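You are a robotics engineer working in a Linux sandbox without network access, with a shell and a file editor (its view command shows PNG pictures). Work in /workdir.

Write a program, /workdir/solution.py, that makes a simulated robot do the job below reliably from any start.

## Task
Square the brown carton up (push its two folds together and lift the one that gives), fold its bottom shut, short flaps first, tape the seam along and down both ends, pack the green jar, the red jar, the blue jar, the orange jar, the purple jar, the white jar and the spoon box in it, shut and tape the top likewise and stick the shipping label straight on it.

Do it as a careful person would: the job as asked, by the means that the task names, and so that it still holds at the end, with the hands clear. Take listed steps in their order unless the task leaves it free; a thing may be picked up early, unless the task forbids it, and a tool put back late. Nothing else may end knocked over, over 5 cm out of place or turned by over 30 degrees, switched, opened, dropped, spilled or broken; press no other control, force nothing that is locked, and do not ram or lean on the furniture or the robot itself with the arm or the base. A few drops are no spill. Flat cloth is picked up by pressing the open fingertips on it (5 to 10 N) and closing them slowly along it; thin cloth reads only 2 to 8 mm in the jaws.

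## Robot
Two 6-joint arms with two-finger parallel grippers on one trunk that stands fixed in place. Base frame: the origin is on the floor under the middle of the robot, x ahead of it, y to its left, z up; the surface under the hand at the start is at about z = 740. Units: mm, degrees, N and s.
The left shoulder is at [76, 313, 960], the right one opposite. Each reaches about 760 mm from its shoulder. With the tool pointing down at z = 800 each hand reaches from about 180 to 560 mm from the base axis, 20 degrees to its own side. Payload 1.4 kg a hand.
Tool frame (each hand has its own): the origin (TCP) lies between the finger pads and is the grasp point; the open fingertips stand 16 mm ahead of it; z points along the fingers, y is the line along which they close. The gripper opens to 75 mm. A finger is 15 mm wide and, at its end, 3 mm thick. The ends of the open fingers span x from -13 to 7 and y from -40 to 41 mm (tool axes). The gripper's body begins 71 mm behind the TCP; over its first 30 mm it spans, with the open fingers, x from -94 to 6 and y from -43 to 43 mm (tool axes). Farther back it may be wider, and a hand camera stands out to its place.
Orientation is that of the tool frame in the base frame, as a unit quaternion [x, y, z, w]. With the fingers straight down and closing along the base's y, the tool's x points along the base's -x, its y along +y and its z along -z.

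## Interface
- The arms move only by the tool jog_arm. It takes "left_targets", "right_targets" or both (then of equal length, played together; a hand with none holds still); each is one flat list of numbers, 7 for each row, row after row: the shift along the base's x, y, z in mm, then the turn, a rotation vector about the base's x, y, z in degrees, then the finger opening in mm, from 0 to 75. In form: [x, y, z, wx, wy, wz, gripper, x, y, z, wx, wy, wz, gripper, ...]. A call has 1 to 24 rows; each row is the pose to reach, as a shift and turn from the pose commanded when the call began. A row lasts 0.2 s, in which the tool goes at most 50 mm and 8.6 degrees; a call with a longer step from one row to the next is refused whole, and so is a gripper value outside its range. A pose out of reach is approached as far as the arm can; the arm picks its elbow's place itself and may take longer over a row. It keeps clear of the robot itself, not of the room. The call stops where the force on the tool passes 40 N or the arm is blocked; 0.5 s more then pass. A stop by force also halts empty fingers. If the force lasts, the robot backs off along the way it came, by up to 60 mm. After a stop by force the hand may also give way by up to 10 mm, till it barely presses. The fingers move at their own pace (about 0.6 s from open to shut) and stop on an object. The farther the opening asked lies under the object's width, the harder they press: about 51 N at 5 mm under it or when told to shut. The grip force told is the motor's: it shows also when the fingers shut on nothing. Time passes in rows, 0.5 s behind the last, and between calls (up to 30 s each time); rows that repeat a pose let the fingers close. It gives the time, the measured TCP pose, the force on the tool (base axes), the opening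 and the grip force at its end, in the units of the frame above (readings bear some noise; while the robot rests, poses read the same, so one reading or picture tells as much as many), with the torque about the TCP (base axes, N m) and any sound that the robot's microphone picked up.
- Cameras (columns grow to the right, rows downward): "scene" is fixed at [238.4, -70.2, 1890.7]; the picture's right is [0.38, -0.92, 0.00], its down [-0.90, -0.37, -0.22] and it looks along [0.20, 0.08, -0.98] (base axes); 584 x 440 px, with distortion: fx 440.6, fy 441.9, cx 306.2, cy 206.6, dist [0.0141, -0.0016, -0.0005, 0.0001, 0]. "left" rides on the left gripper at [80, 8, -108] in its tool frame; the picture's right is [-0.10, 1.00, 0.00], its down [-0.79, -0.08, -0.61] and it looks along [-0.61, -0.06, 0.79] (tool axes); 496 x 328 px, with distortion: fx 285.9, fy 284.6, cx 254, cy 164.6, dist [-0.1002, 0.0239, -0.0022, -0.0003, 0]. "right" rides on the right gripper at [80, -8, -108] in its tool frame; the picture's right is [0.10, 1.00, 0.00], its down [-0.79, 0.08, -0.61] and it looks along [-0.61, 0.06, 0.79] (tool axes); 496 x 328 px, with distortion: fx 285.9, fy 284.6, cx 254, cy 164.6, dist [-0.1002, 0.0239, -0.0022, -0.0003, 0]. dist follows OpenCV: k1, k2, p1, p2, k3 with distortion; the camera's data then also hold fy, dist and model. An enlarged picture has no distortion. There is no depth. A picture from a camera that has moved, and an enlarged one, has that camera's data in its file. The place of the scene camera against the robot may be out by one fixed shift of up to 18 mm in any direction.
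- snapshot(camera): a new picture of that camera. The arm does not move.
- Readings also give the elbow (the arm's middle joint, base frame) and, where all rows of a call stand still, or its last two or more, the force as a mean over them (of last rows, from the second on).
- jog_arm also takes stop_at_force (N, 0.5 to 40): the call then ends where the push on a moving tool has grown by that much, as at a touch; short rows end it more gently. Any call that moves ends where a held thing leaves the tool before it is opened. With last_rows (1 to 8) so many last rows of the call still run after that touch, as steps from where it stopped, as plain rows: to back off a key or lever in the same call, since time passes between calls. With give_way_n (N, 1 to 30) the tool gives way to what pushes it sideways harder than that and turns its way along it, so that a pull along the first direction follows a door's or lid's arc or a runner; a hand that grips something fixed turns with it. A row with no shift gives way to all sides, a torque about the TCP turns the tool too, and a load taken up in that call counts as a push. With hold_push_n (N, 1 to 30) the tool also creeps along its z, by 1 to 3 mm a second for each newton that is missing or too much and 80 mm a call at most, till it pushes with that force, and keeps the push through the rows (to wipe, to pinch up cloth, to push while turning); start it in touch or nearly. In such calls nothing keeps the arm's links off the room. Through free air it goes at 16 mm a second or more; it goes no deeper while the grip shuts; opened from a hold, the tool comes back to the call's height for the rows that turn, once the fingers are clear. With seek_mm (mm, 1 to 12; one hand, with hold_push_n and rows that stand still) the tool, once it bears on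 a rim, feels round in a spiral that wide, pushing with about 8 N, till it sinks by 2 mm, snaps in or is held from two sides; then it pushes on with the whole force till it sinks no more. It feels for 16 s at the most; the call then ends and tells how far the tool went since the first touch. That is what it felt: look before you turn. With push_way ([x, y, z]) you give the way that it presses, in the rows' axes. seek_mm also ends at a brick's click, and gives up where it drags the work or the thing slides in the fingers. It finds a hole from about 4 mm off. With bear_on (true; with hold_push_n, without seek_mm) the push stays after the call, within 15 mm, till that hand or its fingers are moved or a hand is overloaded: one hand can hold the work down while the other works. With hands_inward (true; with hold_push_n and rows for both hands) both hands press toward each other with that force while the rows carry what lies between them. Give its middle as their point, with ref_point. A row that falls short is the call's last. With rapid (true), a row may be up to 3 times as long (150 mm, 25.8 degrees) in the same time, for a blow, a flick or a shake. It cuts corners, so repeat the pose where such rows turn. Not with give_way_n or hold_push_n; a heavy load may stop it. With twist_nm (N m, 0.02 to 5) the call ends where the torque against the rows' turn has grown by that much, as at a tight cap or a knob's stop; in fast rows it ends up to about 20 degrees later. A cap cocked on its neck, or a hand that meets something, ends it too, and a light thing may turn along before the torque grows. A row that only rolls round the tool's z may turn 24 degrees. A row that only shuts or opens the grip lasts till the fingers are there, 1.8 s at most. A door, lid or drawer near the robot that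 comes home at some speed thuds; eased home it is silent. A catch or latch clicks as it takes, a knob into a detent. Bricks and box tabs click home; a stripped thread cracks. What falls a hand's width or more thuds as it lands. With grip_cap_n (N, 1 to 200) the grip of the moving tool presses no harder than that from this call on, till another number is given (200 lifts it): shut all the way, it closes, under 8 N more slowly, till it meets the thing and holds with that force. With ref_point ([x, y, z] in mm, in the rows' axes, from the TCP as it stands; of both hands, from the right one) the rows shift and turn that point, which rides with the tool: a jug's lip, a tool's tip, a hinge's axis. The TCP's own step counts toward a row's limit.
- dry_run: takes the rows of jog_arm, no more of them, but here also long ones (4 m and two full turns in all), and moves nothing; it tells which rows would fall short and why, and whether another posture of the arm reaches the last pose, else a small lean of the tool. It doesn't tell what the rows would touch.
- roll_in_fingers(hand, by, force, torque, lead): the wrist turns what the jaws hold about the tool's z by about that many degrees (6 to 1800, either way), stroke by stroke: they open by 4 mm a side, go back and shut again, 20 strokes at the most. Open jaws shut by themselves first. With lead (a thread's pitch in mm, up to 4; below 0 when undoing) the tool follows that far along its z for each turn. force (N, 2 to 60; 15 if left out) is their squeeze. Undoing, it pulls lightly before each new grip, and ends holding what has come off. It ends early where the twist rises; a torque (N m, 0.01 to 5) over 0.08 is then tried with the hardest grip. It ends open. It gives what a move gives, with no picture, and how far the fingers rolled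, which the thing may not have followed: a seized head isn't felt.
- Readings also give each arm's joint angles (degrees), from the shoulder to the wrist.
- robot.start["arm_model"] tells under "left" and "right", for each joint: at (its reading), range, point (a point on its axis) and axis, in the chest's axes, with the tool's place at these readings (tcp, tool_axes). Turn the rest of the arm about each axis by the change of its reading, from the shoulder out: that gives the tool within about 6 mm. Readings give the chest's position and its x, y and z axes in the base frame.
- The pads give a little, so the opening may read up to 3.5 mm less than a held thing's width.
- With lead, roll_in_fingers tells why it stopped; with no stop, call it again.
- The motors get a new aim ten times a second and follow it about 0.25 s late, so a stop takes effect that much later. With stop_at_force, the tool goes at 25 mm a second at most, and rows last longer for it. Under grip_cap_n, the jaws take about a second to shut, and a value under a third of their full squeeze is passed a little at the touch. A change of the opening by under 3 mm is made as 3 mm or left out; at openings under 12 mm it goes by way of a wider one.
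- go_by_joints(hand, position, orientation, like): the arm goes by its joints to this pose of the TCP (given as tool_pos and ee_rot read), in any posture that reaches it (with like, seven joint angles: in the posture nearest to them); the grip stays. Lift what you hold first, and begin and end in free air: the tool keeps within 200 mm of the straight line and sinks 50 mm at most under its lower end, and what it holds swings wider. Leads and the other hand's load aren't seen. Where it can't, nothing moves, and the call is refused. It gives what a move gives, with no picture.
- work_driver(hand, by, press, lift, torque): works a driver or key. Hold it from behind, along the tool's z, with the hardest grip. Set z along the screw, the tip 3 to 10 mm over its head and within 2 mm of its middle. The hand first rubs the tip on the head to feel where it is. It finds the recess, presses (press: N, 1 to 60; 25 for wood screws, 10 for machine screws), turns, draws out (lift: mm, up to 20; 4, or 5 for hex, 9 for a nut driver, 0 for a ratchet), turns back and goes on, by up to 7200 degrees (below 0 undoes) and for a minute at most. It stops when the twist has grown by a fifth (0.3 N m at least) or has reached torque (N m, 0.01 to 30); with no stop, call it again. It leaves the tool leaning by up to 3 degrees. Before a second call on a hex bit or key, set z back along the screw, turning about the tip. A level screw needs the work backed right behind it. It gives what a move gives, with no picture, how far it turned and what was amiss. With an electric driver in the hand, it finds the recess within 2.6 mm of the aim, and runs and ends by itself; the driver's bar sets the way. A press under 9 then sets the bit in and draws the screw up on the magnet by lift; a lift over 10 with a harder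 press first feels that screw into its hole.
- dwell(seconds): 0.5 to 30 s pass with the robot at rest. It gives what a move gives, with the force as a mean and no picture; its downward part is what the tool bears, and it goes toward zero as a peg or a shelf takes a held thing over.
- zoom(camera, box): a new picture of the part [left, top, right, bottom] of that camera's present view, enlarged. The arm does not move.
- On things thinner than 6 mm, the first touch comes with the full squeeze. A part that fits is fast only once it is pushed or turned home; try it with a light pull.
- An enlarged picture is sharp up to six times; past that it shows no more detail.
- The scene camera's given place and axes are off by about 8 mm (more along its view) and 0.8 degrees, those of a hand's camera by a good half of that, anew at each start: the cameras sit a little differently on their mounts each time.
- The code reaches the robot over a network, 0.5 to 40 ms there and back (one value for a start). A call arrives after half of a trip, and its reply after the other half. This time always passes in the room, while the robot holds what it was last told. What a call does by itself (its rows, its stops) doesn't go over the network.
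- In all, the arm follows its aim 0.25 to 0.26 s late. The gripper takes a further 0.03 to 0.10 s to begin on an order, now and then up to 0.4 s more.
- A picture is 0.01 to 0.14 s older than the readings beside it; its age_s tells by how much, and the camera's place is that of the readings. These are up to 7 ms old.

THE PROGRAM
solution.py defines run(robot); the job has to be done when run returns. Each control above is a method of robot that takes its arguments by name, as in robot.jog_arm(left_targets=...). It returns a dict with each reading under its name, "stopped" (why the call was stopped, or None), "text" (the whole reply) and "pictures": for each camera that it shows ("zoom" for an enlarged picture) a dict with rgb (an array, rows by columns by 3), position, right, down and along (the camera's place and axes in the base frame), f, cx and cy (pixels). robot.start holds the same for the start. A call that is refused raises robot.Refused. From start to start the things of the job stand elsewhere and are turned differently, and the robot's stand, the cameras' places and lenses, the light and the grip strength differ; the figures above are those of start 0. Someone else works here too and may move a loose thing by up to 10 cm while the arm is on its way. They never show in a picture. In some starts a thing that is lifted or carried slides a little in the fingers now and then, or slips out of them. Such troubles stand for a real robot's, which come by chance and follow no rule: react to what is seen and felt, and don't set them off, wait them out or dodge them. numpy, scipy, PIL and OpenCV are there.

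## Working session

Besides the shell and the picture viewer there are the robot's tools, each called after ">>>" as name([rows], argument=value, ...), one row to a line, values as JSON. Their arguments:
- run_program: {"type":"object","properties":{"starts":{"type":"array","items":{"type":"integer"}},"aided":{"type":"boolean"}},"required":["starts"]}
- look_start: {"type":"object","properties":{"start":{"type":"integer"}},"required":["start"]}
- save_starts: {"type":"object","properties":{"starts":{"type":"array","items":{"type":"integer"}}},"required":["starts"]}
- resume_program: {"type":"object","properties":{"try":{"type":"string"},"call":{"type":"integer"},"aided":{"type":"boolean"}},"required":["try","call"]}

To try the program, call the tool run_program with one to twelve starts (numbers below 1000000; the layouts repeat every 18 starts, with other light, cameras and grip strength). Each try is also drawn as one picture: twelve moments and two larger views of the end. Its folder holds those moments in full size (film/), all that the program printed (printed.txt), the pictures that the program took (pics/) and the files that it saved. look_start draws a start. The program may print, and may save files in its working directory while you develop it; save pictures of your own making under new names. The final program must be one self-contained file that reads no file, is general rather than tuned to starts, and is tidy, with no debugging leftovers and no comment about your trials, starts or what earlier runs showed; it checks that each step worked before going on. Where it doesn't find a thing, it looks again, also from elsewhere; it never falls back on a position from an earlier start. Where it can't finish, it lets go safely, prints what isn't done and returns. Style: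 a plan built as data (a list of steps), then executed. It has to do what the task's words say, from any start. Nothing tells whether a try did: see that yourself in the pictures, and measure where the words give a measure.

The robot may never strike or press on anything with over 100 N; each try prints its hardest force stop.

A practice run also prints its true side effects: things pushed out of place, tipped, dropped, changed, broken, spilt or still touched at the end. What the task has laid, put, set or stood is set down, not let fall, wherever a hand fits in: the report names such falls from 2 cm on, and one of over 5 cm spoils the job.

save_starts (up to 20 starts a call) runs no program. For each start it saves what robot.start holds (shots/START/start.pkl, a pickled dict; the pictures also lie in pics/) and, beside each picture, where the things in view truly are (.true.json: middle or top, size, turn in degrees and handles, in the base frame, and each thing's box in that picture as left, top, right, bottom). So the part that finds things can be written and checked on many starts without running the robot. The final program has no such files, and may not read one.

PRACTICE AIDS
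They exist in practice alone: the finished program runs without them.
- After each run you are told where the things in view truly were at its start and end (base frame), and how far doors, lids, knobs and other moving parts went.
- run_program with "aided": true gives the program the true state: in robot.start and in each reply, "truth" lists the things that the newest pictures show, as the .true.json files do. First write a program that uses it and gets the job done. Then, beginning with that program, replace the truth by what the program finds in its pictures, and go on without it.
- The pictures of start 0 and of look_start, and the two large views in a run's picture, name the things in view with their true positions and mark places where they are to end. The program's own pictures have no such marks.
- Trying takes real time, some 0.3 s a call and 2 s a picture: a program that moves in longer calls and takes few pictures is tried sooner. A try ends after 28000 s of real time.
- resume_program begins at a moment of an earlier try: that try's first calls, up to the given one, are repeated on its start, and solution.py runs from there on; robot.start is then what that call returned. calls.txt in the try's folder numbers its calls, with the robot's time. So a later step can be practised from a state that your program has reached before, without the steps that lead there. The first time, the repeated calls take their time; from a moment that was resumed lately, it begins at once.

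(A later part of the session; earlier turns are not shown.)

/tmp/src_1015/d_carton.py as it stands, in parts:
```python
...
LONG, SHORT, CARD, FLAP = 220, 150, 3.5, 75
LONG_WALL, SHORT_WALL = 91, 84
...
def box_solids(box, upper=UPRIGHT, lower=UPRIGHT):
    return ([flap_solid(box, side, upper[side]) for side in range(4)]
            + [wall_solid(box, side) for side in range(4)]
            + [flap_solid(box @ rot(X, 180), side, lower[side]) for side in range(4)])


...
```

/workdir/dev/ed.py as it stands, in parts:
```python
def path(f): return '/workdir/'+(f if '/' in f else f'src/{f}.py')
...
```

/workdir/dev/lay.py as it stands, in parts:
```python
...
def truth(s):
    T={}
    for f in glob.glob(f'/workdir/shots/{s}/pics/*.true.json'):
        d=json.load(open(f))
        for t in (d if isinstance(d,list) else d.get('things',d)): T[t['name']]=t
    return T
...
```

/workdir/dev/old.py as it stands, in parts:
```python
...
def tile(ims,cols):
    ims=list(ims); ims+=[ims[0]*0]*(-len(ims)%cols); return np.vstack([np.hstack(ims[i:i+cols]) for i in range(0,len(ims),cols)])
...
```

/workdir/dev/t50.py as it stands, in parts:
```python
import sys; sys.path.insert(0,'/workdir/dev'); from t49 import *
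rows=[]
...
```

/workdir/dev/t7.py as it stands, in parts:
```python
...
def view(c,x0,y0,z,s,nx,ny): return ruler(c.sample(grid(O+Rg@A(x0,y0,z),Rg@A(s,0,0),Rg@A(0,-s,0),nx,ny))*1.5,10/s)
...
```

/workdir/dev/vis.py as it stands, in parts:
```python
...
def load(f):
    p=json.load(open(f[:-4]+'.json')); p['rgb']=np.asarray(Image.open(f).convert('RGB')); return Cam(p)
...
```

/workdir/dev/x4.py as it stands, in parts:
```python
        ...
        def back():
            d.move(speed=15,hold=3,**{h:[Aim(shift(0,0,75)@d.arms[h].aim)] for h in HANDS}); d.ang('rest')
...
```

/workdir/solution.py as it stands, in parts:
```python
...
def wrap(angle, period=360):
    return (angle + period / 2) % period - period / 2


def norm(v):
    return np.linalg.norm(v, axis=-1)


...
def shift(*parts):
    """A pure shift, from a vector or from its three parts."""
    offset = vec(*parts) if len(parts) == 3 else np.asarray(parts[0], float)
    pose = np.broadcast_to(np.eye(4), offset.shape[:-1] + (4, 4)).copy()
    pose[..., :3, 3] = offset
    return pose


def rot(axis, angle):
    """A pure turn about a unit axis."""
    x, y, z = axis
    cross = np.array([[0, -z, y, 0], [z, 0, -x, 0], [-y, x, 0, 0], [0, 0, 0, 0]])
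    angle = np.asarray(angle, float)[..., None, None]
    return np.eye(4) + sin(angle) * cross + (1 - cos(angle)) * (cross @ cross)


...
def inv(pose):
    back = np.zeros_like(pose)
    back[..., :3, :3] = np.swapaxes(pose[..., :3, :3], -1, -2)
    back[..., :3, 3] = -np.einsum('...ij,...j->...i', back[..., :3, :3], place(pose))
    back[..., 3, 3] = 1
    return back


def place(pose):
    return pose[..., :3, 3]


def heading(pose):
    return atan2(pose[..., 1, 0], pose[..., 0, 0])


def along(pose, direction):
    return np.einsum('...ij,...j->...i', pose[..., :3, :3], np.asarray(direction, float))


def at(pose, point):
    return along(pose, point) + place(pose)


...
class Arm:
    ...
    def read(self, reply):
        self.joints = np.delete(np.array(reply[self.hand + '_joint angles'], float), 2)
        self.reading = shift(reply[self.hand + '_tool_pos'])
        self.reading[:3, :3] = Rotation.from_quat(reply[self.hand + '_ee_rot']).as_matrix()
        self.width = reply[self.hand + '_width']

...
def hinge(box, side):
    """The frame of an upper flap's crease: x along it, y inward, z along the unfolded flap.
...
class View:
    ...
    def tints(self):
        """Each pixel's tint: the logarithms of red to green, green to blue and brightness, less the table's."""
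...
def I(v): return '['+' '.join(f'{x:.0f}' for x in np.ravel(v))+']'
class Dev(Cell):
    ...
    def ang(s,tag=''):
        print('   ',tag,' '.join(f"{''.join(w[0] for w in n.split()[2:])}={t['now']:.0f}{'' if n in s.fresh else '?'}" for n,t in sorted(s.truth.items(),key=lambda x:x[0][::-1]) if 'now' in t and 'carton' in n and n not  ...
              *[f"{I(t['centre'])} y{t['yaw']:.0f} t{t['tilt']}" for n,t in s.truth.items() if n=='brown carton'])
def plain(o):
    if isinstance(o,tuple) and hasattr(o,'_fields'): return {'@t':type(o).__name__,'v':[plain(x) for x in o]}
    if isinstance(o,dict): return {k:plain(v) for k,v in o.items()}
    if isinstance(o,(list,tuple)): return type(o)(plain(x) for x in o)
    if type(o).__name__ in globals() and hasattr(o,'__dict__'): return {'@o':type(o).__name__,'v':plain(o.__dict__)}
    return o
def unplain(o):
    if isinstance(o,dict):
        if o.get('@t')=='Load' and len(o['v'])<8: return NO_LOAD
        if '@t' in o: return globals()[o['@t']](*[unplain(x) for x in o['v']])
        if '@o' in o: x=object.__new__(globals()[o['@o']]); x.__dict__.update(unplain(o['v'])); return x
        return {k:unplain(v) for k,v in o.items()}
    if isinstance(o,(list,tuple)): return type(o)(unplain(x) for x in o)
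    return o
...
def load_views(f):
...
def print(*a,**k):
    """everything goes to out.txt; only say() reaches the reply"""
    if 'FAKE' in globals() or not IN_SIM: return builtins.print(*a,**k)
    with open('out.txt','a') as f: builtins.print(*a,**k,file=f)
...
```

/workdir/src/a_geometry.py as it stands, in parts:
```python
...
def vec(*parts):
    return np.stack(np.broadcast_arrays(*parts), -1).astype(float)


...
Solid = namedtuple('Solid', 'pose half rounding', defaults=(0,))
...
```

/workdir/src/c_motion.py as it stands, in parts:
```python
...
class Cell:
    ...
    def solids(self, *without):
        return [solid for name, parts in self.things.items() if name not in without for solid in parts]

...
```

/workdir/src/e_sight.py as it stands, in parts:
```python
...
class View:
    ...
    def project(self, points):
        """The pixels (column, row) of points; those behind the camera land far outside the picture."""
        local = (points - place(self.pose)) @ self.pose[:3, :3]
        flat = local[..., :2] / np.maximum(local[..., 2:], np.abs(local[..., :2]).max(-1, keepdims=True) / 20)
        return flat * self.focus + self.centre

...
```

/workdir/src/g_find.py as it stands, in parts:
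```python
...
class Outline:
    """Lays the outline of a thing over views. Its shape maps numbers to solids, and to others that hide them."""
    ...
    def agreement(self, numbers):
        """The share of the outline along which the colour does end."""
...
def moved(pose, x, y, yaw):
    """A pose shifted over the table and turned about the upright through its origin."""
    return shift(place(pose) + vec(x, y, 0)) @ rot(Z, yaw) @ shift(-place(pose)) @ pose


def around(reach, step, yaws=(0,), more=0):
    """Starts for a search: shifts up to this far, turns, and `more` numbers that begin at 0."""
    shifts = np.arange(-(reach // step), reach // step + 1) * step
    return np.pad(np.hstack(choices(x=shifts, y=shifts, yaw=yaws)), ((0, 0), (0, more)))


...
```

View /workdir/pics/m.png

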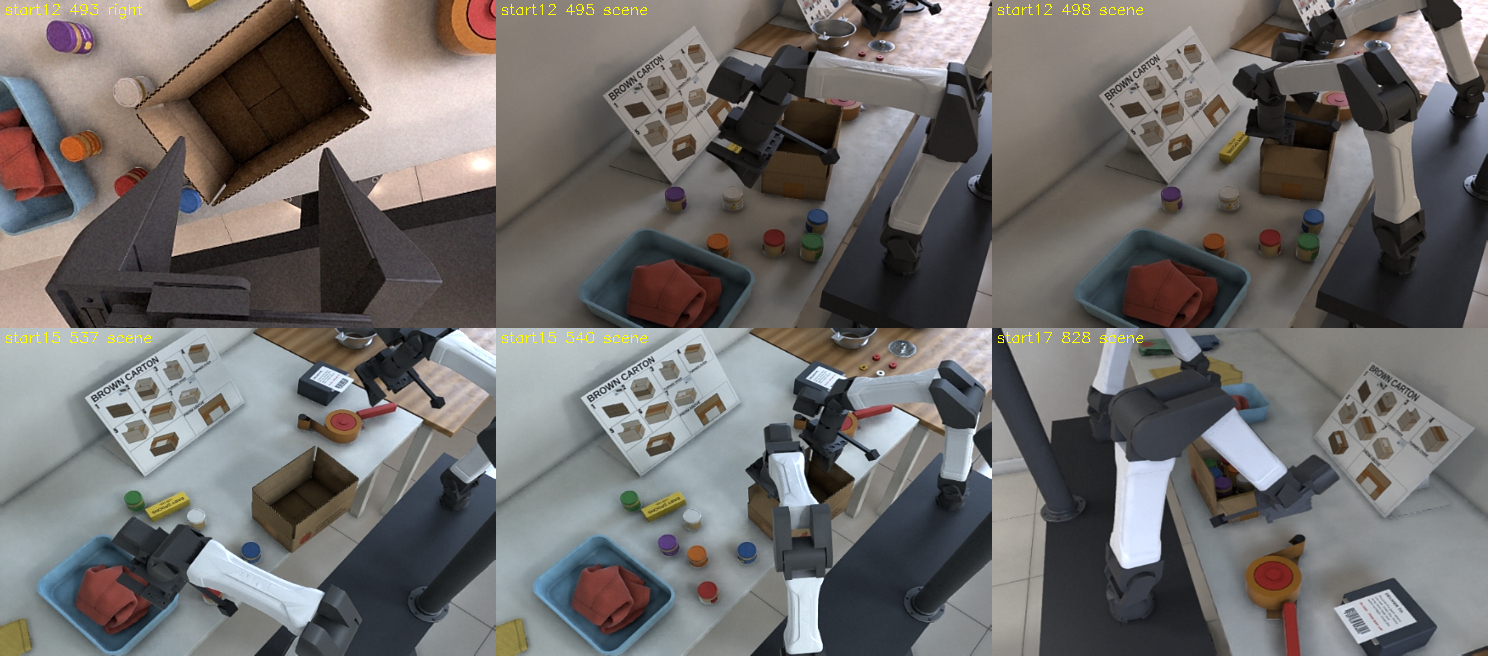

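```bash
cd /workdir; cp -r src /tmp/src_1100; cat dev/off.py dev/offs.sh dev/offr.sh dev/ed.py; python3 - <<'E'
from solution import *
V=load_views('runs/062_start17/views.pkl')
v=[v for v in V if v.n==836][0]
for k,t in v.truth.items():
    if 'carton' in k: print(k,{a:b for a,b in t.items() if a not in('name','box')})
E
```

```text
"""plans the whole job offline from a recorded 'seen' state: no physics, perception assumed right.  off.py START [first [last]]"""
import sys,glob,pickle,os,time,numpy as np
sys.path.insert(0,'/workdir'); import solution as S
start=sys.argv[1]; first=int(sys.argv[2]) if len(sys.argv)>2 else 3; last=int(sys.argv[3]) if len(sys.argv)>3 else 99
os.makedirs(f'/tmp/off{start}',exist_ok=True); os.chdir(f'/tmp/off{start}')
f=f'state_{first}.pkl' if first>3 else (sorted(glob.glob(f'/workdir/runs/*_start{start}/state_3.pkl')) or glob.glob(f'/workdir/runs/058_start{start}/state_seen.pkl'))[-1]
if len(sys.argv)>4: f=glob.glob(f'/workdir/runs/{sys.argv[4]}_start{start}/state_{first}.pkl')[0]
d=object.__new__(S.Dev); d.__dict__.update(S.unplain(pickle.load(open(f,'rb')))); d.log=[]; d.or_else=[]
for a in d.arms.values(): a.stopped=False
if 'items' in d.__dict__:
    d.poses=dict(d.items); d.handled=set(); d.sounds=''; d.poses[S.GUN]=d.gun; d.poses[S.FEEDER]=d.label; d.things[S.GUN]=d.things.pop('gun'); d.things[S.FEEDER]=d.things.pop('feeder'); del d.items
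if 'seen' in f: d.flat=d.sleeve; d.bottom_up=False; d.table=S.footing(d,('carton',FEEDER,*S.ITEMS))
class Fake:
    class Refused(Exception): pass
    def __init__(s): s.T={h:a.command for h,a in d.arms.items()}; s.r={'t':d.t}; s.jog_arm(**{h+'_targets':[0]*6+[a.opening] for h,a in d.arms.items()})
    def jog_arm(s,**kw):
        for h in S.HANDS:
            if h+'_targets' in kw:
                rows=np.reshape(kw[h+'_targets'],(-1,7)); n=len(rows); r=rows[-1]; T=S.twist([0,0,0,*r[3:6]])@s.T[h]; T[:3,3]=s.T[h][:3,3]+r[:3]; s.T[h]=T; q=S.inverse(h,T)
                s.r.update({h+'_tool_pos':list(T[:3,3]),h+'_ee_rot':list(S.Rotation.from_matrix(T[:3,:3]).as_quat()),h+'_width':r[6],h+'_joint angles':[*q[:2],0,*q[2:]]})
        s.r.update(t=s.r['t']+.5+.2*n,stopped=None,text='',pictures={}); return dict(s.r)
    def dwell(s,seconds): return dict(s.r,**{h+'_mean force':[0,0,0] for h in S.HANDS})
d.robot=Fake(); S.FAKE=True; S.TRIES=1
def expect(ok,msg):
    if not ok and ('room' in msg or 'reach' in msg): raise S.Trouble(msg)
S.expect=expect; nop=lambda *a,**k:None
S.find_box=lambda c:np.array(c.upper); S.expect_unmoved=S.held_rep=S.pack_rep=S.take_view=S.tape_rep=S.label_rep=nop
S.find_sleeve=S.find_item=S.find_label=lambda c,*a:c.go_home(*S.HANDS); S.find_gun=lambda c:c.go_home('right')
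S.item_search=S.gun_search=lambda *a:(lambda v,near,r:S.Found(near,True)); S.Dev.zoom_at=S.Dev.st=S.Dev.ang=S.Dev.snap=nop; S.Dev.grip=lambda c,h,o:(S.Cell.grip(c,h,o),np.nan)[1]; S.holds_on=lambda a:True; S.Dev.catch_up=S.Dev.press=lambda *a,**k:0
_p=S.push_flaps; S.push_flaps=lambda *a:(_p(*a),[0,0])[1]
S.go(d,first,last)
#!/bin/bash
# offs.sh "starts" [first [last]] -> /tmp/offN.txt
cd /workdir; export OMP_NUM_THREADS=1 OPENBLAS_NUM_THREADS=1
echo $1 | tr ' ' '\n' | xargs -P2 -I{} sh -c "python3 dev/off.py {} $2 $3 > /tmp/off{}.txt 2>&1"
#!/bin/bash
for s in $1; do echo -n "$s: "; grep -h "^==\|^stand\|^move\|FAIL\|^done\|CRASH\|Error" /tmp/off$s.txt | sed 's/^== \([0-9]*\).*/@\1/; s/^stand /s/; s/^move \([a-z]*\).*/M\1/' | tr '\n' ' ' | sed 's/\(@[0-9]* \)*\(@[0-9]* \)/\2/g; s/s-inf /s/g' | cut -c1-400; tail -1 /tmp/off$s.txt | sed 's/memory//'; done
def path(f): return '/workdir/'+(f if '/' in f else f'src/{f}.py')
def sub(f,a,b,n=1):
    f=path(f); s=open(f).read(); assert s.count(a)>=1,(f,a); assert n==0 or s.count(a)==n,(f,a,s.count(a)); open(f,'w').write(s.replace(a,b))
def between(f,a,b,new):
    """replaces from the start of a up to (not including) b; b=None: to the end"""
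    f=path(f); s=open(f).read(); assert s.count(a)==1,(f,a,s.count(a)); i=s.index(a); j=len(s) if b is None else s.index(b,i+1); open(f,'w').write(s[:i]+new+s[j:])
brown carton left top flap {'centre': [329.0, 175.0, 867.0], 'handles': [[329.0, 173.0, 897.0]], 'moves': 'turns', 'axis': [1.0, 0.07, 0.0], 'pivot': [329.0, 179.0, 829.0], 'now': 4.8, 'shut_open': [90.0, 0.0]}
brown carton {'centre': [413.0, 72.0, 787.0], 'size': [220.0, 91.0, 4.0], 'yaw': -86.0, 'tilt': 90, 'foot_top_z': [742.0, 833.0]}
brown carton back top flap {'centre': [259.0, 62.0, 871.0], 'handles': [[258.0, 61.0, 901.0]], 'moves': 'turns', 'axis': [-0.06, 1.0, 0.0], 'pivot': [259.0, 62.0, 833.0], 'now': -1.0, 'shut_open': [90.0, 0.0]}
brown carton left wall {'centre': [329.0, 179.0, 787.0], 'moves': 'turns', 'axis': [0.0, 0.0, -1.0], 'pivot': [254.0, 171.0, 787.0], 'now': 89.6, 'shut_open': [90.0, 0.0]}
brown carton front top flap {'centre': [414.0, 72.0, 871.0], 'handles': [[414.0, 72.0, 901.0]], 'moves': 'turns', 'axis': [0.06, -1.0, 0.0], 'pivot': [413.0, 72.0, 833.0], 'now': -1.4, 'shut_open': [90.0, 0.0]}
brown carton inside {'top': [336.0, 67.0, 748.0], 'size': [208.0, 138.0], 'yaw': -86.0}
brown carton back wall {'centre': [259.0, 62.0, 787.0], 'moves': 'turns', 'axis': [0.0, 0.0, -1.0], 'pivot': [268.0, -48.0, 787.0], 'now': 90.4, 'shut_open': [90.0, 0.0]}
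```

```bash
cd /workdir; cat > dev/events.py <<'E'
"""find_box events of runs, with the truth"""
import sys,glob; sys.path.insert(0,'/workdir')
import solution as S
from solution import *
def events(run):
    V=load_views(f'/workdir/runs/{run}/views.pkl'); T={}; E=[]
    for k,v in enumerate(V):
        T.update(v.truth); v.T=dict(T)
    for a,b,c in zip(V,V[1:],V[2:]):
        if (getattr(a,'hand',0),getattr(b,'hand',0),getattr(c,'hand',0))!=('left','right',0) or a.cell['box'] is None or a.tag or b.tag: continue
        T=c.T; G=inv(c.cell['gauge']); fresh={**a.truth,**b.truth,**c.truth}
        if 'brown carton' not in fresh: continue
        walls=[at(G,fresh[n]['centre']) for n in ('brown carton','brown carton back wall') if n in fresh]
        if len(walls)<2: continue
        mid=np.mean(walls,0); yaw=fresh['brown carton']['yaw']+heading(G)
        box=a.cell['box']; upright=abs(walls[0][2]-walls[1][2])<30
        true=None
        if upright:
            B=shift(mid)@rot(Z,heading(box)+wrap(yaw-heading(box),180)); ang=[]
            for s in range(4):
                h=place(hinge(B,s)); cand=[(norm(at(G,t['pivot'])-h),t['now']) for n,t in fresh.items() if 'flap' in n and 'pivot' in t]
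                d,an=min(cand,default=(99,0)); ang.append(an if d<15 else np.nan)
            true=np.array(ang)
        E.append(dict(run=run,n=b.n,views=[a,b],scene=c,cell=a.cell,mid=mid,yaw=yaw,angles=true,upright=upright))
    return E
def cell_of(e):
    c=object.__new__(Cell); c.__dict__.update(e['cell']); c.things=dict(c.things); c.bottom_up=False; c.or_else=[]; return c
if __name__=='__main__':
    for run in sys.argv[1:]:
        for e in events(run): print(run,e['n'],e['upright'],I(e['mid']-place(e['cell']['box'])),e['cell']['upper'],e['angles'])
E
python3 dev/events.py 062_start17 062_start14 | cut -c1-150
```

```text
062_start17 297 False [-2 1 0] (0, 0, 0, 0) None
062_start17 345 True [-4 1 0] [88, 0, 88, 0] [91.1  0.1 90.1  0. ]
062_start17 362 True [-4 -1 0] [88, 51, 88, 51] [91.  48.5 90.2 48.2]
062_start17 384 True [-2 -1 0] [88, 51, 88, 51] [90.9 48.5 90.  48.1]
062_start17 531 True [-6 -1 -2] (0, 0, 0, 0) [-0.   1.1 -0.   0.1]
062_start17 548 True [-15 23 -2] [-50, 0, -50, 0] [-41.    1.1 -49.7   0.1]
062_start17 579 True [-9 -2 -2] [-50, 0, -50, 0] [-41.   -0.4 -49.6   0.1]
062_start17 609 True [-1 0 -2] [-50, 0, -50, 0] [-40.9  -0.4 -49.5  -1.4]
062_start17 659 True [-8 -2 -2] [-50, 0, -50, 0] [-40.9  -1.5 -49.5  -1.4]
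062_start17 689 True [-1 -1 -2] [-50, 0, -50, 0] [-40.9  -1.5 -49.5  -1.4]
062_start17 719 True [-5 -2 -2] [-50, 0, -50, 0] [-40.9  -1.5 -49.5  -1.4]
062_start17 740 True [-3 -2 -2] [-50, 0, -50, 0] [-40.9  -1.5 -49.5  -1.4]
062_start17 761 True [-3 -2 -2] [-50, 0, -50, 0] [-40.9  -1.5 -49.5  -1.4]
062_start17 792 True [-4 -2 -2] [-50, 0, -50, 0] [-40.9  -1.1 -49.5  -1.4]
062_start17 823 True [-3 -2 -2] [-50, 0, -50, 0] [-40.9  -1.  -49.5  -1.4]
062_start17 840 True [-3 -2 -2] [6, 0, 6, 0] [  4.8  -1.  -49.7  -1.4]
062_start17 862 True [-7 1 -2] [6, 0, 6, 0] [  4.7  -1.  -38.4  -1.4]
062_start17 897 True [-8 -2 -2] [90, 0, 90, 51] [ 86.9  -1.  -49.6  46.6]
062_start17 916 True [-3 -1 -2] [90, 51, 90, 51] [ 87.3  48.4 -49.6  51.4]
062_start17 939 True [-1 -2 -2] [90, 51, 90, 51] [ 87.3  48.3 -31.6  51.1]
062_start17 1026 True [-126 107 -2] (90, 90, 90, 90) [89.6 89.3  5.6 89.1]
062_start17 1040 True [-4 -1 -2] (90, 90, 90, 90) [89.6 89.1  5.5 88.9]
062_start17 1054 True [-4 2 -2] (90, 90, 90, 90) [89.6 88.8  5.5 88.6]
062_start14 297 True [-9 0 -1] (0, 0, 0, 0) [-0.   0.1  0.   0. ]
062_start14 332 True [-6 -3 -1] [88, 51, 88, 51] [88.6 48.6 90.2 48.5]
062_start14 354 True [-1 -2 0] [88, 51, 88, 51] [88.5 48.6 90.2 48.4]
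062_start14 489 True [-6 -0 -2] (0, 0, 0, 0) [ 0.2  1.2 -0.1 -1. ]
062_start14 503 True [-38 -3 -32] (0, 0, 0, 0) [ 0.2  1.2 -0.1 -1. ]
062_start14 525 False [-29 -4 29] (0, 0, 0, 0) None
062_start14 542 False [-34 -20 29] (0, 0, 0, 0) None
062_start14 559 False [-37 -21 29] (0, 0, 0, 0) None
062_start14 581 False [-37 -5 29] (0, 0, 0, 0) None
062_start14 598 False [-36 -22 30] (0, 0, 0, 0) None
```

```bash
cd /workdir; python3 - <<'E'
import re
s=open('dev/events.py').read()
s=s.replace("""        if len(walls)<2: continue
""","""        if len(walls)<2:
            t=fresh['brown carton']; nrm=along(G@rot(Z,t['yaw']),Y) if 60<t['tilt']<120 else Z
            walls.append(min((walls[0]+s*153.5*nrm for s in(1,-1)),key=lambda p:norm((p+walls[0])/2-place(a.cell['box']))))
""")
open('dev/events.py','w').write(s)
E
cat > /tmp/mk.py <<'E'
import sys,pickle,glob; sys.path.insert(0,'/workdir'); sys.path.insert(0,'/workdir/dev')
from events import *
E=[]
for s in (1,4,12,14,15,16,17):
    es=events(f'062_start{s}'); last=None
    for e in es:
        key=(tuple(np.round(e['mid']/8)),None if e['angles'] is None else tuple(np.round(np.nan_to_num(e['angles'])/10)),len(e['cell']['packed'] or [])//3)
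        if key!=last: E.append(e)
        last=key
for e in E:
    for v in (*e['views'],e['scene']): v.__dict__.pop('T',None); v.__dict__.pop('cell',None)
pickle.dump(plain(E),open('/tmp/events.pkl','wb')); print(len(E))
E
python3 /tmp/mk.py
cat > /tmp/w.py <<'E'
import sys,pickle; sys.path.insert(0,'/workdir'); sys.path.insert(0,'/workdir/dev')
import solution as S
from events import *
E=unplain(pickle.load(open('/tmp/events.pkl','rb')))
def edge_map(view,sigma=1.2,eps=0.03):
    down,right=np.gradient(view.tints()*np.float32([1,1,4]),axis=(0,1))
    e=((right+1j*down)**2).sum(-1)
    b=cv2.GaussianBlur(np.dstack([e.real,e.imag,np.abs(e)]).astype('float32'),(0,0),sigma)
    return b[...,:2]/(b[...,2:]+eps**2)
if __name__=='__main__':
    ims=[]
    for e in E[int(sys.argv[1])::int(sys.argv[2])][:3]:
        for v in e['views']:
            m=edge_map(v); z=m[...,0]+1j*m[...,1]
            hsv=np.dstack([(np.angle(z)/np.pi*90)%180,np.full(z.shape,255),255*np.abs(z)]).astype('uint8')
            ims+= [cv2.cvtColor(hsv,cv2.COLOR_HSV2RGB)]
        ims.append(np.uint8(np.clip(v.rgb*1.3,0,255)))
    cv2.imwrite('/workdir/pics/m.png',np.vstack([np.hstack(ims[i:i+3]) for i in range(0,len(ims),3)])[...,::-1])
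E
python3 /tmp/w.py 3 31
```

```text
78
```

View /workdir/pics/m.png

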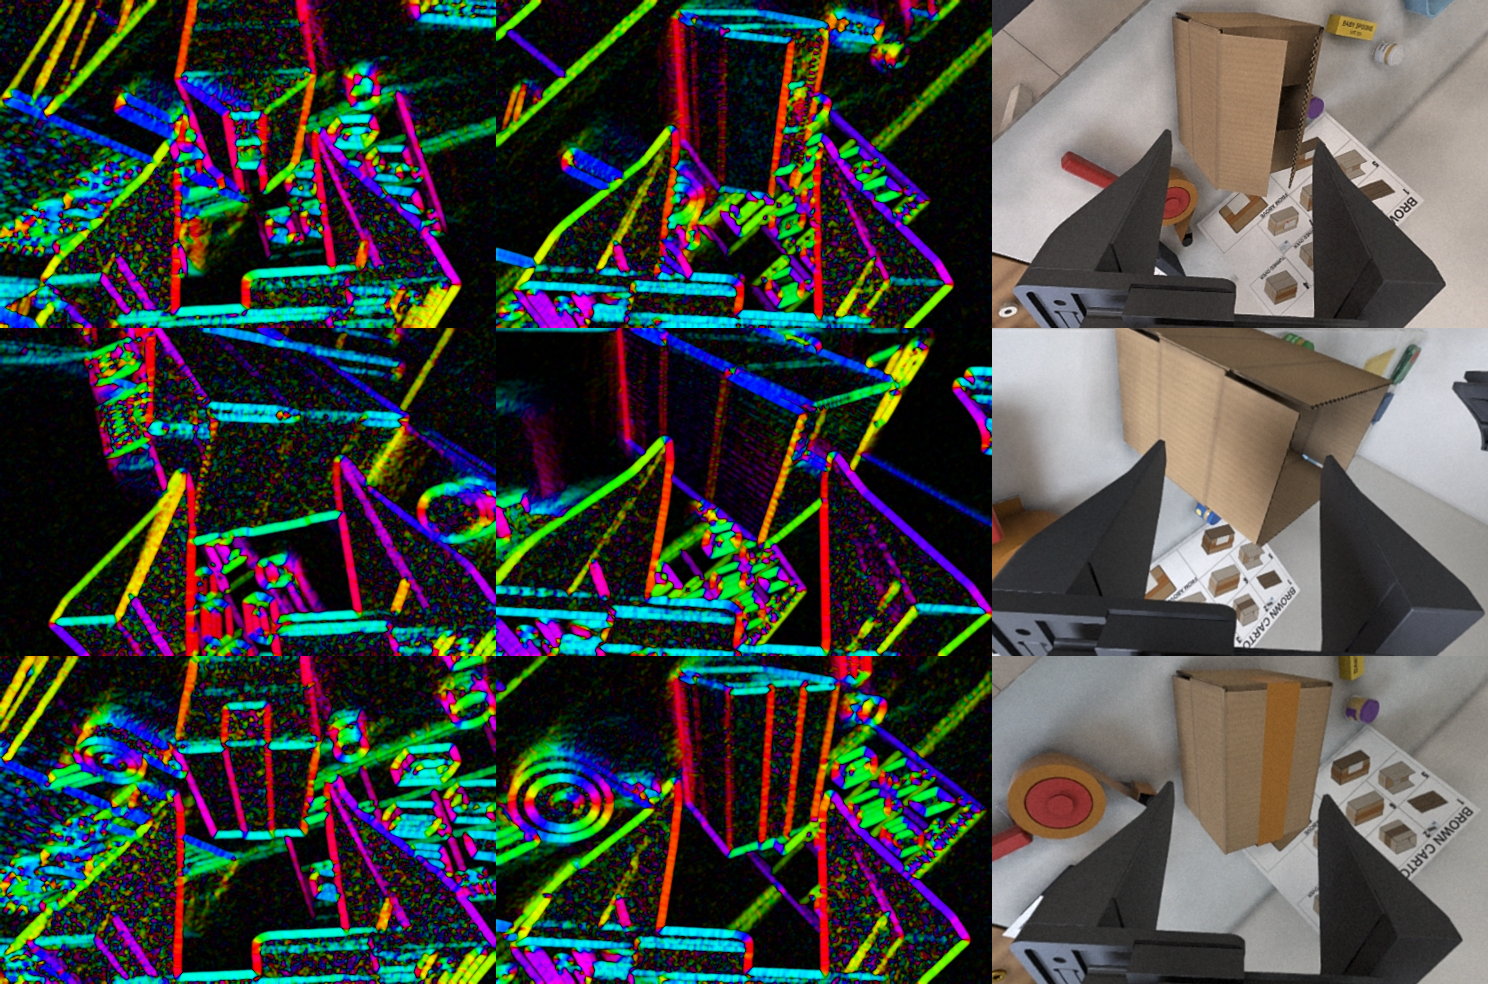

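```bash
cd /workdir; cat > /tmp/w2.py <<'E'
from w import *
import time
P=dict(lam=1.5,bias=0.25,sigma=1.2,eps=0.04,firm=0.02,sil=1.0,cap=60)
for a in sys.argv[1:]:
    if '=' in a: k,v=a.split('='); P[k]=float(v)
def line_support(view,edges,points):
    pixels=view.project(points); step=(pixels[...,-1:,:]-pixels[...,:1,:])@(1,1j)/(points.shape[-2]-1)
    flat=np.float32(pixels).reshape(len(points),-1,2)
    real,imag,clear=np.moveaxis(cv2.remap(edges,flat,None,cv2.INTER_LINEAR).reshape(*points.shape[:-1],3),-1,0)
    return -((real+1j*imag)*np.exp(-2j*np.angle(step))).real,np.abs(step)*clear
SPAN=np.linspace(-0.88,0.88,8)
RIM=np.array([vec(SPAN,0,1),vec(1,0,SPAN),vec(-1,0,SPAN),vec(SPAN,0,-1)])
W=np.array([(1,1,1,.5)]*4+[(0,.5,.5,0)]*4+[(1,1,1,.5)]*4+[(0,0,0,0)])
class Panels(Outline):
    def __init__(s,views,*a):
        super().__init__(views,*a); s.edges=[np.dstack([edge_map(v,P['sigma'],P['eps']),v.clear]) for v in views]
    def rims(s,numbers):
        panels,_=s.shape(*np.transpose(numbers))
        poses=np.stack(np.broadcast_arrays(*[p.pose for p in panels]),1); halves=np.array([p.half for p in panels])
        points=at(poses[:,:,None,None],RIM*halves[:,None,None]); back=inv(poses)
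        local=np.float32(points.reshape(len(numbers),1,-1,3)@np.swapaxes(back[...,:3,:3],-1,-2)+place(back)[:,:,None])
        borne=lengths=0
        for view,edges in zip(s.views,s.edges):
            eye=np.float32(at(back,place(view.pose)))[:,:,None]
            behind=-local[...,1]*np.sign(eye[...,1])
            hit=local+(eye-local)*(behind/(np.abs(behind)+np.abs(eye[...,1])))[...,None]
            hidden=((behind>2.5)&(np.abs(hit[...,0])<halves[:,:1])&(np.abs(hit[...,2])<halves[:,2:])).any(1)
            support,length=line_support(view,edges,points)
            length=length*W[...,None]*~hidden.reshape(length.shape)
            borne,lengths=borne+(support*length).sum((-1,-2)),lengths+length.sum((-1,-2))
        return borne,lengths
    def sums(s,numbers):
        borne,lengths=s.rims(numbers)
        return (P['sil']*super().sums(numbers) if P['sil'] else 0)+P['lam']*(borne-P['bias']*lengths).sum(-1)
def search(cell,views,near,upper,reach=110):
    def shape(x,y,yaw,*more):
        box=moved(near,x,y,yaw)
        return [*box_solids(box,list(map(np.add,more,upper)),cell.lower),Solid(box@rot(X,90),vec(LONG,SHORT_WALL,SHORT)/2)],[]
    masks=cell.solids('table','board','clutter','unknown','carton')
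    o=Outline(views,'card',shape,masks); starts=around(reach,22,(-24,-12,0,12,24),4)
    n=starts[o.sums(starts).argmax()]
    p=Panels(views,'card',shape,masks); firm=np.array([0,0,0]+[P['firm']]*4)
    n=p.fit(n[None],[12,12,6,0,0,0,0],firm,4)
    for it in range(2):
        for side in range(4):
            tries=np.tile(n,(40,1)); tries[:,3+side]=np.linspace(-80,100,40)-upper[side]; tries[0]=n
            n=tries[(p.sums(tries)-np.minimum(P['cap'],firm[3]*tries[:,3+side]**2)).argmax()]
        n=p.fit(n[None],[4,4,2,4,4,4,4],firm,4)
    b,l=p.rims(n[None]); return moved(near,*n[:3]),n[3:]+upper,b[0],l[0],o.agreement(n),p.sums(n[None])[0]
def fit(self,starts,steps,firmness=0,rounds=7):
    def worth(numbers): return self.sums(numbers)-np.minimum(P['cap'],firmness*numbers**2).sum(-1)
    numbers,steps=starts[worth(starts).argmax()],np.diag(steps)[np.flatnonzero(steps)]
    for scale in 0.5**np.arange(rounds):
        for _ in range(10):
            here,*around=worth(numbers+scale*np.vstack([0*numbers,steps,-steps]))
            more,less=np.split(np.array(around),2)
            if max(around)<=here: break
            moves=np.where(more>less,1,-1)*(np.maximum(more,less)>here)
            moves=np.array([moves,moves*(np.maximum(more,less)==max(around))])
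            tries=numbers+scale*moves@steps; numbers=tries[worth(tries).argmax()]
    return numbers
Outline.fit=fit
if __name__=='__main__':
    R=[]
    for k,e in list(enumerate(E))[::int(P.get('step',1))]:
        c=cell_of(e); t0=time.time()
        if abs(e['mid'][2]-place(c.box)[2])>12: continue
        views=e['views']+[e['scene']]*int(P.get('scene',0))
        B,ang,b,l,ag,tot=search(c,views,c.box,np.array(c.upper,float),44 if norm(e['mid']-place(c.box))<40 else 110)
        err=at(inv(B),e['mid']); ey=wrap(heading(B)-e['yaw'],180); da=ang-(e['angles'] if e['angles'] is not None else c.upper)
        R.append([*err[:2],ey,np.nanmax(np.abs(da),initial=0)])
        if 'v' in sys.argv or norm(err[:2])>8 or R[-1][3]>12: print(k,e['run'][9:],e['n'],I(err[:2]),f'{ey:.1f}',I(ang),I(da),f'sup {b.sum()/l.sum():.2f} sil {ag:.2f}',I(100*b[:4]/(l[:4]+20)),I(l[:4]),f'{time.time()-t0:.1f}s')
    R=np.array(R); print(P,'\n',len(R),'median',np.median(np.abs(R),0).round(1),'p90',np.percentile(np.abs(R),90,axis=0).round(1))
E
cd /tmp; OMP_NUM_THREADS=1 python3 w2.py v
```

```text
0 1 290 [1 1] -0.9 [-2 1 0 3] [-1 -0 0 2] sup 0.47 sil 0.75 [37 51 48 47] [398 503 403 495] 0.7s
1 1 308 [0 1] -0.4 [92 -0 91 -1] [-0 1 -2 0] sup 0.59 sil 0.86 [54 58 62 62] [478 507 454 521] 0.8s
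2 1 325 [-0 0] -1.1 [89 47 90 46] [-4 -2 -1 -2] sup 0.57 sil 0.90 [38 70 22 61] [179 652 163 580] 0.8s
3 1 347 [0 1] 0.1 [88 46 88 46] [-2 -2 -2 -2] sup 0.57 sil 0.88 [32 68 37 58] [254 574 133 474] 0.7s
4 1 464 [0 2] 0.3 [92 88 91 92] [2 -2 1 2] sup 0.43 sil 0.91 [34 28 43 49] [85 574 52 386] 0.8s
5 1 486 [-2 -0] 0.3 [97 72 95 91] [7 -18 5 1] sup 0.55 sil 0.68 [32 45 36 49] [70 495 122 438] 0.9s
6 1 508 [-0 -0] 0.6 [94 87 94 90] [4 -3 3 -1] sup 0.49 sil 0.75 [13 28 40 72] [75 673 77 278] 0.7s
7 1 530 [-3 -0] 0.3 [92 104 84 82] [2 14 -6 -8] sup 0.57 sil 0.84 [54 62 44 43] [30 92 44 33] 0.8s
8 1 552 [-0 -2] -0.7 [1 3 1 1] [1 3 1 0] sup 0.59 sil 0.88 [52 59 48 63] [292 515 397 530] 0.6s
9 1 569 [-3 1] -0.3 [-52 0 -53 3] [-1 0 -3 2] sup 0.64 sil 0.93 [53 60 69 62] [302 547 445 543] 0.7s
10 1 660 [1 0] -0.2 [-54 -0 -48 0] [-3 1 1 1] sup 0.63 sil 0.95 [46 57 70 63] [319 542 442 520] 0.7s
11 1 791 [-0 0] -0.5 [-52 -1 -50 0] [-1 0 -0 2] sup 0.67 sil 0.95 [59 64 70 64] [315 561 401 510] 0.6s
12 1 839 [-1 -0] -0.5 [28 -0 6 0] [22 1 0 2] sup 0.57 sil 0.85 [23 60 54 69] [366 556 427 525] 0.6s
13 1 866 [-2 -1] -1.0 [82 -1 99 45] [-2 0 10 -1] sup 0.62 sil 0.92 [57 69 59 51] [398 554 387 557] 0.6s
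14 1 885 [-4 -1] -1.2 [90 48 83 51] [1 1 -6 -0] sup 0.66 sil 0.92 [59 75 39 62] [91 623 244 583] 0.6s
15 1 908 [-1 -2] -0.9 [85 49 93 52] [-3 1 5 1] sup 0.60 sil 0.90 [38 68 41 55] [204 556 104 507] 0.7s
16 1 993 [-1 -1] -1.3 [98 87 91 91] [8 -3 1 1] sup 0.48 sil 0.86 [53 24 28 50] [85 506 61 337] 0.7s
17 4 317 [4 4] -0.5 [102 -2 -3 3] [103 -3 -2 2] sup 0.57 sil 0.84 [19 71 58 59] [484 523 301 511] 0.7s
18 4 335 [4 2] -0.4 [93 -2 87 1] [3 -1 -3 2] sup 0.66 sil 0.82 [56 64 71 68] [390 498 416 500] 0.6s
19 4 352 [1 0] 0.6 [88 51 87 47] [-2 2 -3 -2] sup 0.67 sil 0.82 [36 70 57 70] [195 619 184 488] 0.6s
20 4 374 [3 -0] -1.2 [93 51 86 45] [3 2 -3 -4] sup 0.61 sil 0.85 [39 69 39 62] [260 589 143 488] 0.7s
21 4 476 [5 0] -1.3 [98 97 49 89] [8 7 -41 -1] sup 0.49 sil 0.74 [43 40 23 38] [166 411 204 468] 0.7s
22 4 506 [3 -0] 0.0 [88 91 88 89] [-2 1 -2 -1] sup 0.74 sil 0.82 [75 78 72 77] [197 261 131 207] 0.8s
23 4 560 [0 2] -0.5 [-2 2 2 4] [-3 1 2 3] sup 0.59 sil 0.95 [61 58 62 45] [364 521 198 556] 0.8s
24 4 577 [2 3] -0.3 [61 -3 -50 105] [111 -3 1 104] sup 0.52 sil 0.67 [25 61 68 45] [377 558 482 425] 0.9s
25 4 626 [-1 0] -0.3 [-56 1 -55 3] [1 0 -3 3] sup 0.61 sil 0.98 [72 58 65 42] [552 540 259 558] 1.2s
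26 12 296 [10 1] -0.2 [100 2 0 2] [100 1 2 1] sup 0.45 sil 0.77 [21 50 35 58] [489 495 355 578] 0.8s
27 12 314 [1 2] 0.3 [91 -2 88 -1] [0 -1 -1 0] sup 0.57 sil 0.74 [61 52 72 50] [443 559 467 473] 0.7s
28 12 331 [1 0] -0.6 [91 51 88 47] [-0 3 -2 -2] sup 0.64 sil 0.94 [42 66 47 71] [148 652 160 524] 0.6s
29 12 353 [3 2] -1.2 [90 51 87 45] [-1 2 -3 -3] sup 0.65 sil 0.90 [40 71 45 73] [250 572 141 479] 0.7s
30 12 441 [5 -0] -0.9 [97 97 97 89] [6 7 6 -1] sup 0.51 sil 0.92 [34 43 51 36] [168 364 83 465] 0.7s
31 12 471 [3 -0] 0.8 [93 88 78 85] [3 -2 -12 -5] sup 0.73 sil 0.96 [43 64 49 48] [33 129 24 28] 0.8s
32 12 493 [0 2] 0.6 [-0 2 1 2] [-0 1 1 2] sup 0.54 sil 0.94 [44 49 47 65] [286 546 396 543] 0.7s
33 12 518 [-2 3] -0.2 [20 0 0 5] [5 -1 2 5] sup 0.59 sil 0.82 [53 57 52 53] [439 511 431 300] 1.1s
34 14 297 [-5 2] 1.0 [7 -3 6 4] [7 -3 6 4] sup 0.53 sil 0.87 [51 56 37 58] [392 535 522 260] 0.8s
35 14 315 [-4 1] -0.0 [91 -3 97 3] [2 -3 6 3] sup 0.67 sil 0.78 [68 75 63 58] [493 526 483 515] 0.9s
36 14 332 [-2 -2] 0.5 [91 50 90 47] [3 1 0 -2] sup 0.67 sil 0.90 [44 68 49 79] [187 594 201 525] 0.8s
37 14 354 [2 3] 0.2 [91 49 91 52] [2 1 1 4] sup 0.65 sil 0.88 [53 69 66 62] [164 613 80 488] 0.6s
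38 14 445 [-1 1] 0.8 [99 84 52 99] [9 -6 -38 9] sup 0.53 sil 0.96 [43 39 24 64] [162 518 231 229] 0.6s
39 14 467 [-2 -0] 1.2 [81 98 84 81] [-9 8 -6 -9] sup 0.60 sil 0.90 [41 63 49 36] [72 107 49 32] 0.6s
40 14 489 [-1 3] 0.5 [61 -1 -2 3] [61 -2 -2 4] sup 0.57 sil 0.78 [23 67 66 61] [466 587 409 439] 0.7s
46 15 336 [2 2] 0.7 [98 -1 0 4] [99 -2 1 2] sup 0.56 sil 0.84 [25 64 48 55] [417 570 350 438] 0.6s
47 15 354 [2 2] -0.0 [88 -2 88 3] [-2 -3 -1 2] sup 0.64 sil 0.83 [54 67 65 64] [420 572 419 439] 0.8s
48 15 372 [1 1] -0.3 [93 49 87 47] [3 1 -2 -1] sup 0.66 sil 0.87 [24 76 48 70] [134 648 160 586] 0.6s
49 15 394 [0 1] -0.5 [93 47 89 49] [3 -1 0 0] sup 0.71 sil 0.96 [34 81 50 70] [204 564 96 566] 0.7s
50 15 491 [-1 2] 1.0 [98 91 51 93] [8 0 -39 3] sup 0.48 sil 0.79 [44 29 28 45] [150 504 224 303] 0.7s
51 15 513 [-2 -0] -0.0 [86 104 87 73] [-4 14 -3 -17] sup 0.72 sil 0.86 [46 73 30 76] [29 161 16 166] 0.7s
52 15 535 [2 3] -0.8 [35 2 3 3] [35 0 3 3] sup 0.47 sil 0.91 [20 50 41 57] [423 533 295 493] 0.7s
53 15 555 [9 3] -0.0 [23 2 -9 3] [37 0 10 3] sup 0.39 sil 0.81 [15 47 17 45] [433 546 244 457] 0.9s
54 15 572 [0 1] 0.4 [47 3 -50 2] [97 2 -0 2] sup 0.56 sil 0.88 [31 48 71 60] [412 399 386 447] 0.6s
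55 16 284 [-4 3] -0.0 [9 -5 10 3] [9 -5 10 3] sup 0.53 sil 0.85 [45 61 28 50] [335 546 496 264] 0.6s
56 16 302 [1 2] -0.0 [92 -2 93 4] [5 -2 4 4] sup 0.62 sil 0.75 [52 65 70 58] [506 519 518 527] 0.6s
57 16 319 [-1 1] -0.8 [89 43 88 50] [1 -5 -1 2] sup 0.64 sil 0.73 [41 54 41 79] [116 611 163 493] 0.7s
58 16 341 [1 3] 0.7 [89 46 90 50] [1 -3 1 2] sup 0.60 sil 0.90 [62 64 68 56] [190 591 95 470] 0.7s
59 16 433 [3 -0] -0.1 [102 97 98 93] [12 7 8 2] sup 0.50 sil 0.89 [39 43 58 33] [146 380 102 485] 0.7s
60 17 297 [2 0] -0.4 [-2 1 5 0] [-2 1 5 0] sup 0.60 sil 0.98 [65 55 25 0] [257 514 33 0] 0.7s
61 17 327 [-0 3] 0.1 [6 -0 -0 2] [6 -1 -0 2] sup 0.61 sil 0.77 [53 65 61 47] [358 527 499 230] 0.9s
62 17 345 [1 2] 0.0 [93 0 88 0] [2 -0 -2 0] sup 0.66 sil 0.84 [57 76 64 64] [533 535 535 548] 0.6s
63 17 362 [-1 2] 0.0 [90 46 90 49] [-1 -2 -1 1] sup 0.61 sil 0.80 [28 66 42 76] [232 688 208 536] 0.6s
64 17 384 [3 2] -0.4 [95 51 88 46] [4 2 -2 -2] sup 0.62 sil 0.88 [35 68 47 71] [250 584 123 482] 0.6s
65 17 487 [5 3] 0.0 [105 92 64 96] [14 2 -28 5] sup 0.46 sil 0.92 [39 29 38 47] [146 551 280 353] 0.7s
66 17 509 [1 -0] 0.1 [82 102 80 77] [-8 12 -10 -13] sup 0.67 sil 0.91 [49 69 54 59] [58 111 57 46] 0.6s
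67 17 531 [-0 5] -0.2 [50 -3 3 5] [50 -4 3 4] sup 0.47 sil 0.89 [11 59 43 59] [387 599 340 395] 0.6s
68 17 548 [-1 4] 0.3 [-43 -2 -52 4] [-2 -3 -2 3] sup 0.67 sil 0.98 [55 64 77 63] [198 532 410 542] 0.7s
69 17 659 [1 3] -0.3 [-42 -0 -48 1] [-1 1 1 2] sup 0.61 sil 0.95 [66 42 79 61] [414 519 318 537] 0.7s
70 17 689 [0 3] 0.5 [-40 0 -50 0] [0 2 -0 1] sup 0.67 sil 0.94 [70 51 80 68] [394 533 324 491] 0.6s
71 17 792 [1 2] -0.4 [-41 0 -48 0] [0 2 2 1] sup 0.66 sil 0.93 [69 48 80 68] [388 526 321 497] 0.6s
72 17 840 [1 2] -0.3 [87 0 -48 0] [82 2 2 2] sup 0.51 sil 0.86 [12 46 80 64] [463 532 311 494] 0.7s
73 17 862 [2 5] -0.4 [39 -4 -51 4] [34 -3 -13 5] sup 0.54 sil 0.89 [12 58 73 66] [387 560 288 424] 0.8s
74 17 897 [2 2] -1.4 [90 -2 -25 50] [4 -1 25 4] sup 0.58 sil 0.85 [50 61 50 61] [288 525 318 421] 0.6s
75 17 916 [2 2] 0.2 [96 48 -60 52] [9 -0 -11 0] sup 0.69 sil 0.98 [46 72 76 61] [95 676 248 576] 0.7s
76 17 939 [2 1] -0.2 [100 48 -26 52] [12 -0 6 0] sup 0.64 sil 0.94 [21 73 69 56] [167 590 211 476] 0.7s
77 17 1026 [1 0] -0.2 [113 93 8 93] [23 3 2 4] sup 0.67 sil 0.96 [38 67 68 70] [155 634 275 642] 0.8s
{'lam': 1.5, 'bias': 0.25, 'sigma': 1.2, 'eps': 0.04, 'firm': 0.02, 'sil': 1.0, 'cap': 60} 
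 73 median [1.5 1.5 0.4 5.1] p90 [ 4.4  2.7  1.  48.1]
```

```bash
cd /tmp; cat > w3.py <<'E'
from w2 import *
ims=[]
for k in [int(a) for a in sys.argv[1:] if a.isdigit()]:
    e=E[k]; c=cell_of(e); B,ang,*_=search(c,e['views'],c.box,np.array(c.upper,float),44)
    o=Outline(e['views'],'card',None,c.solids('table','board','clutter','unknown','carton'))
    for v,l in zip(e['views'],o.likeness):
        im=np.uint8(np.clip(v.rgb*min(2.5,235/np.percentile(v.rgb,99)),0,255)).copy()
        for s in box_solids(B,list(ang),c.lower)[:4]:
            cv2.polylines(im,[np.int32(v.project(at(s.pose,np.array([(-1,0,-1),(1,0,-1),(1,0,1),(-1,0,1)])*s.half))*16)],True,(0,255,0),1,cv2.LINE_AA,4)
        ims+=[im,np.uint8(127+127*l)[...,None].repeat(3,-1)]
cv2.imwrite('/workdir/pics/m.png',cv2.resize(np.vstack([np.hstack(ims[i:i+4]) for i in range(0,len(ims),4)])[...,::-1],None,fx=.8,fy=.8,interpolation=cv2.INTER_AREA))
E
python3 w3.py 24 40 54 72
```

```text
(no output)
```

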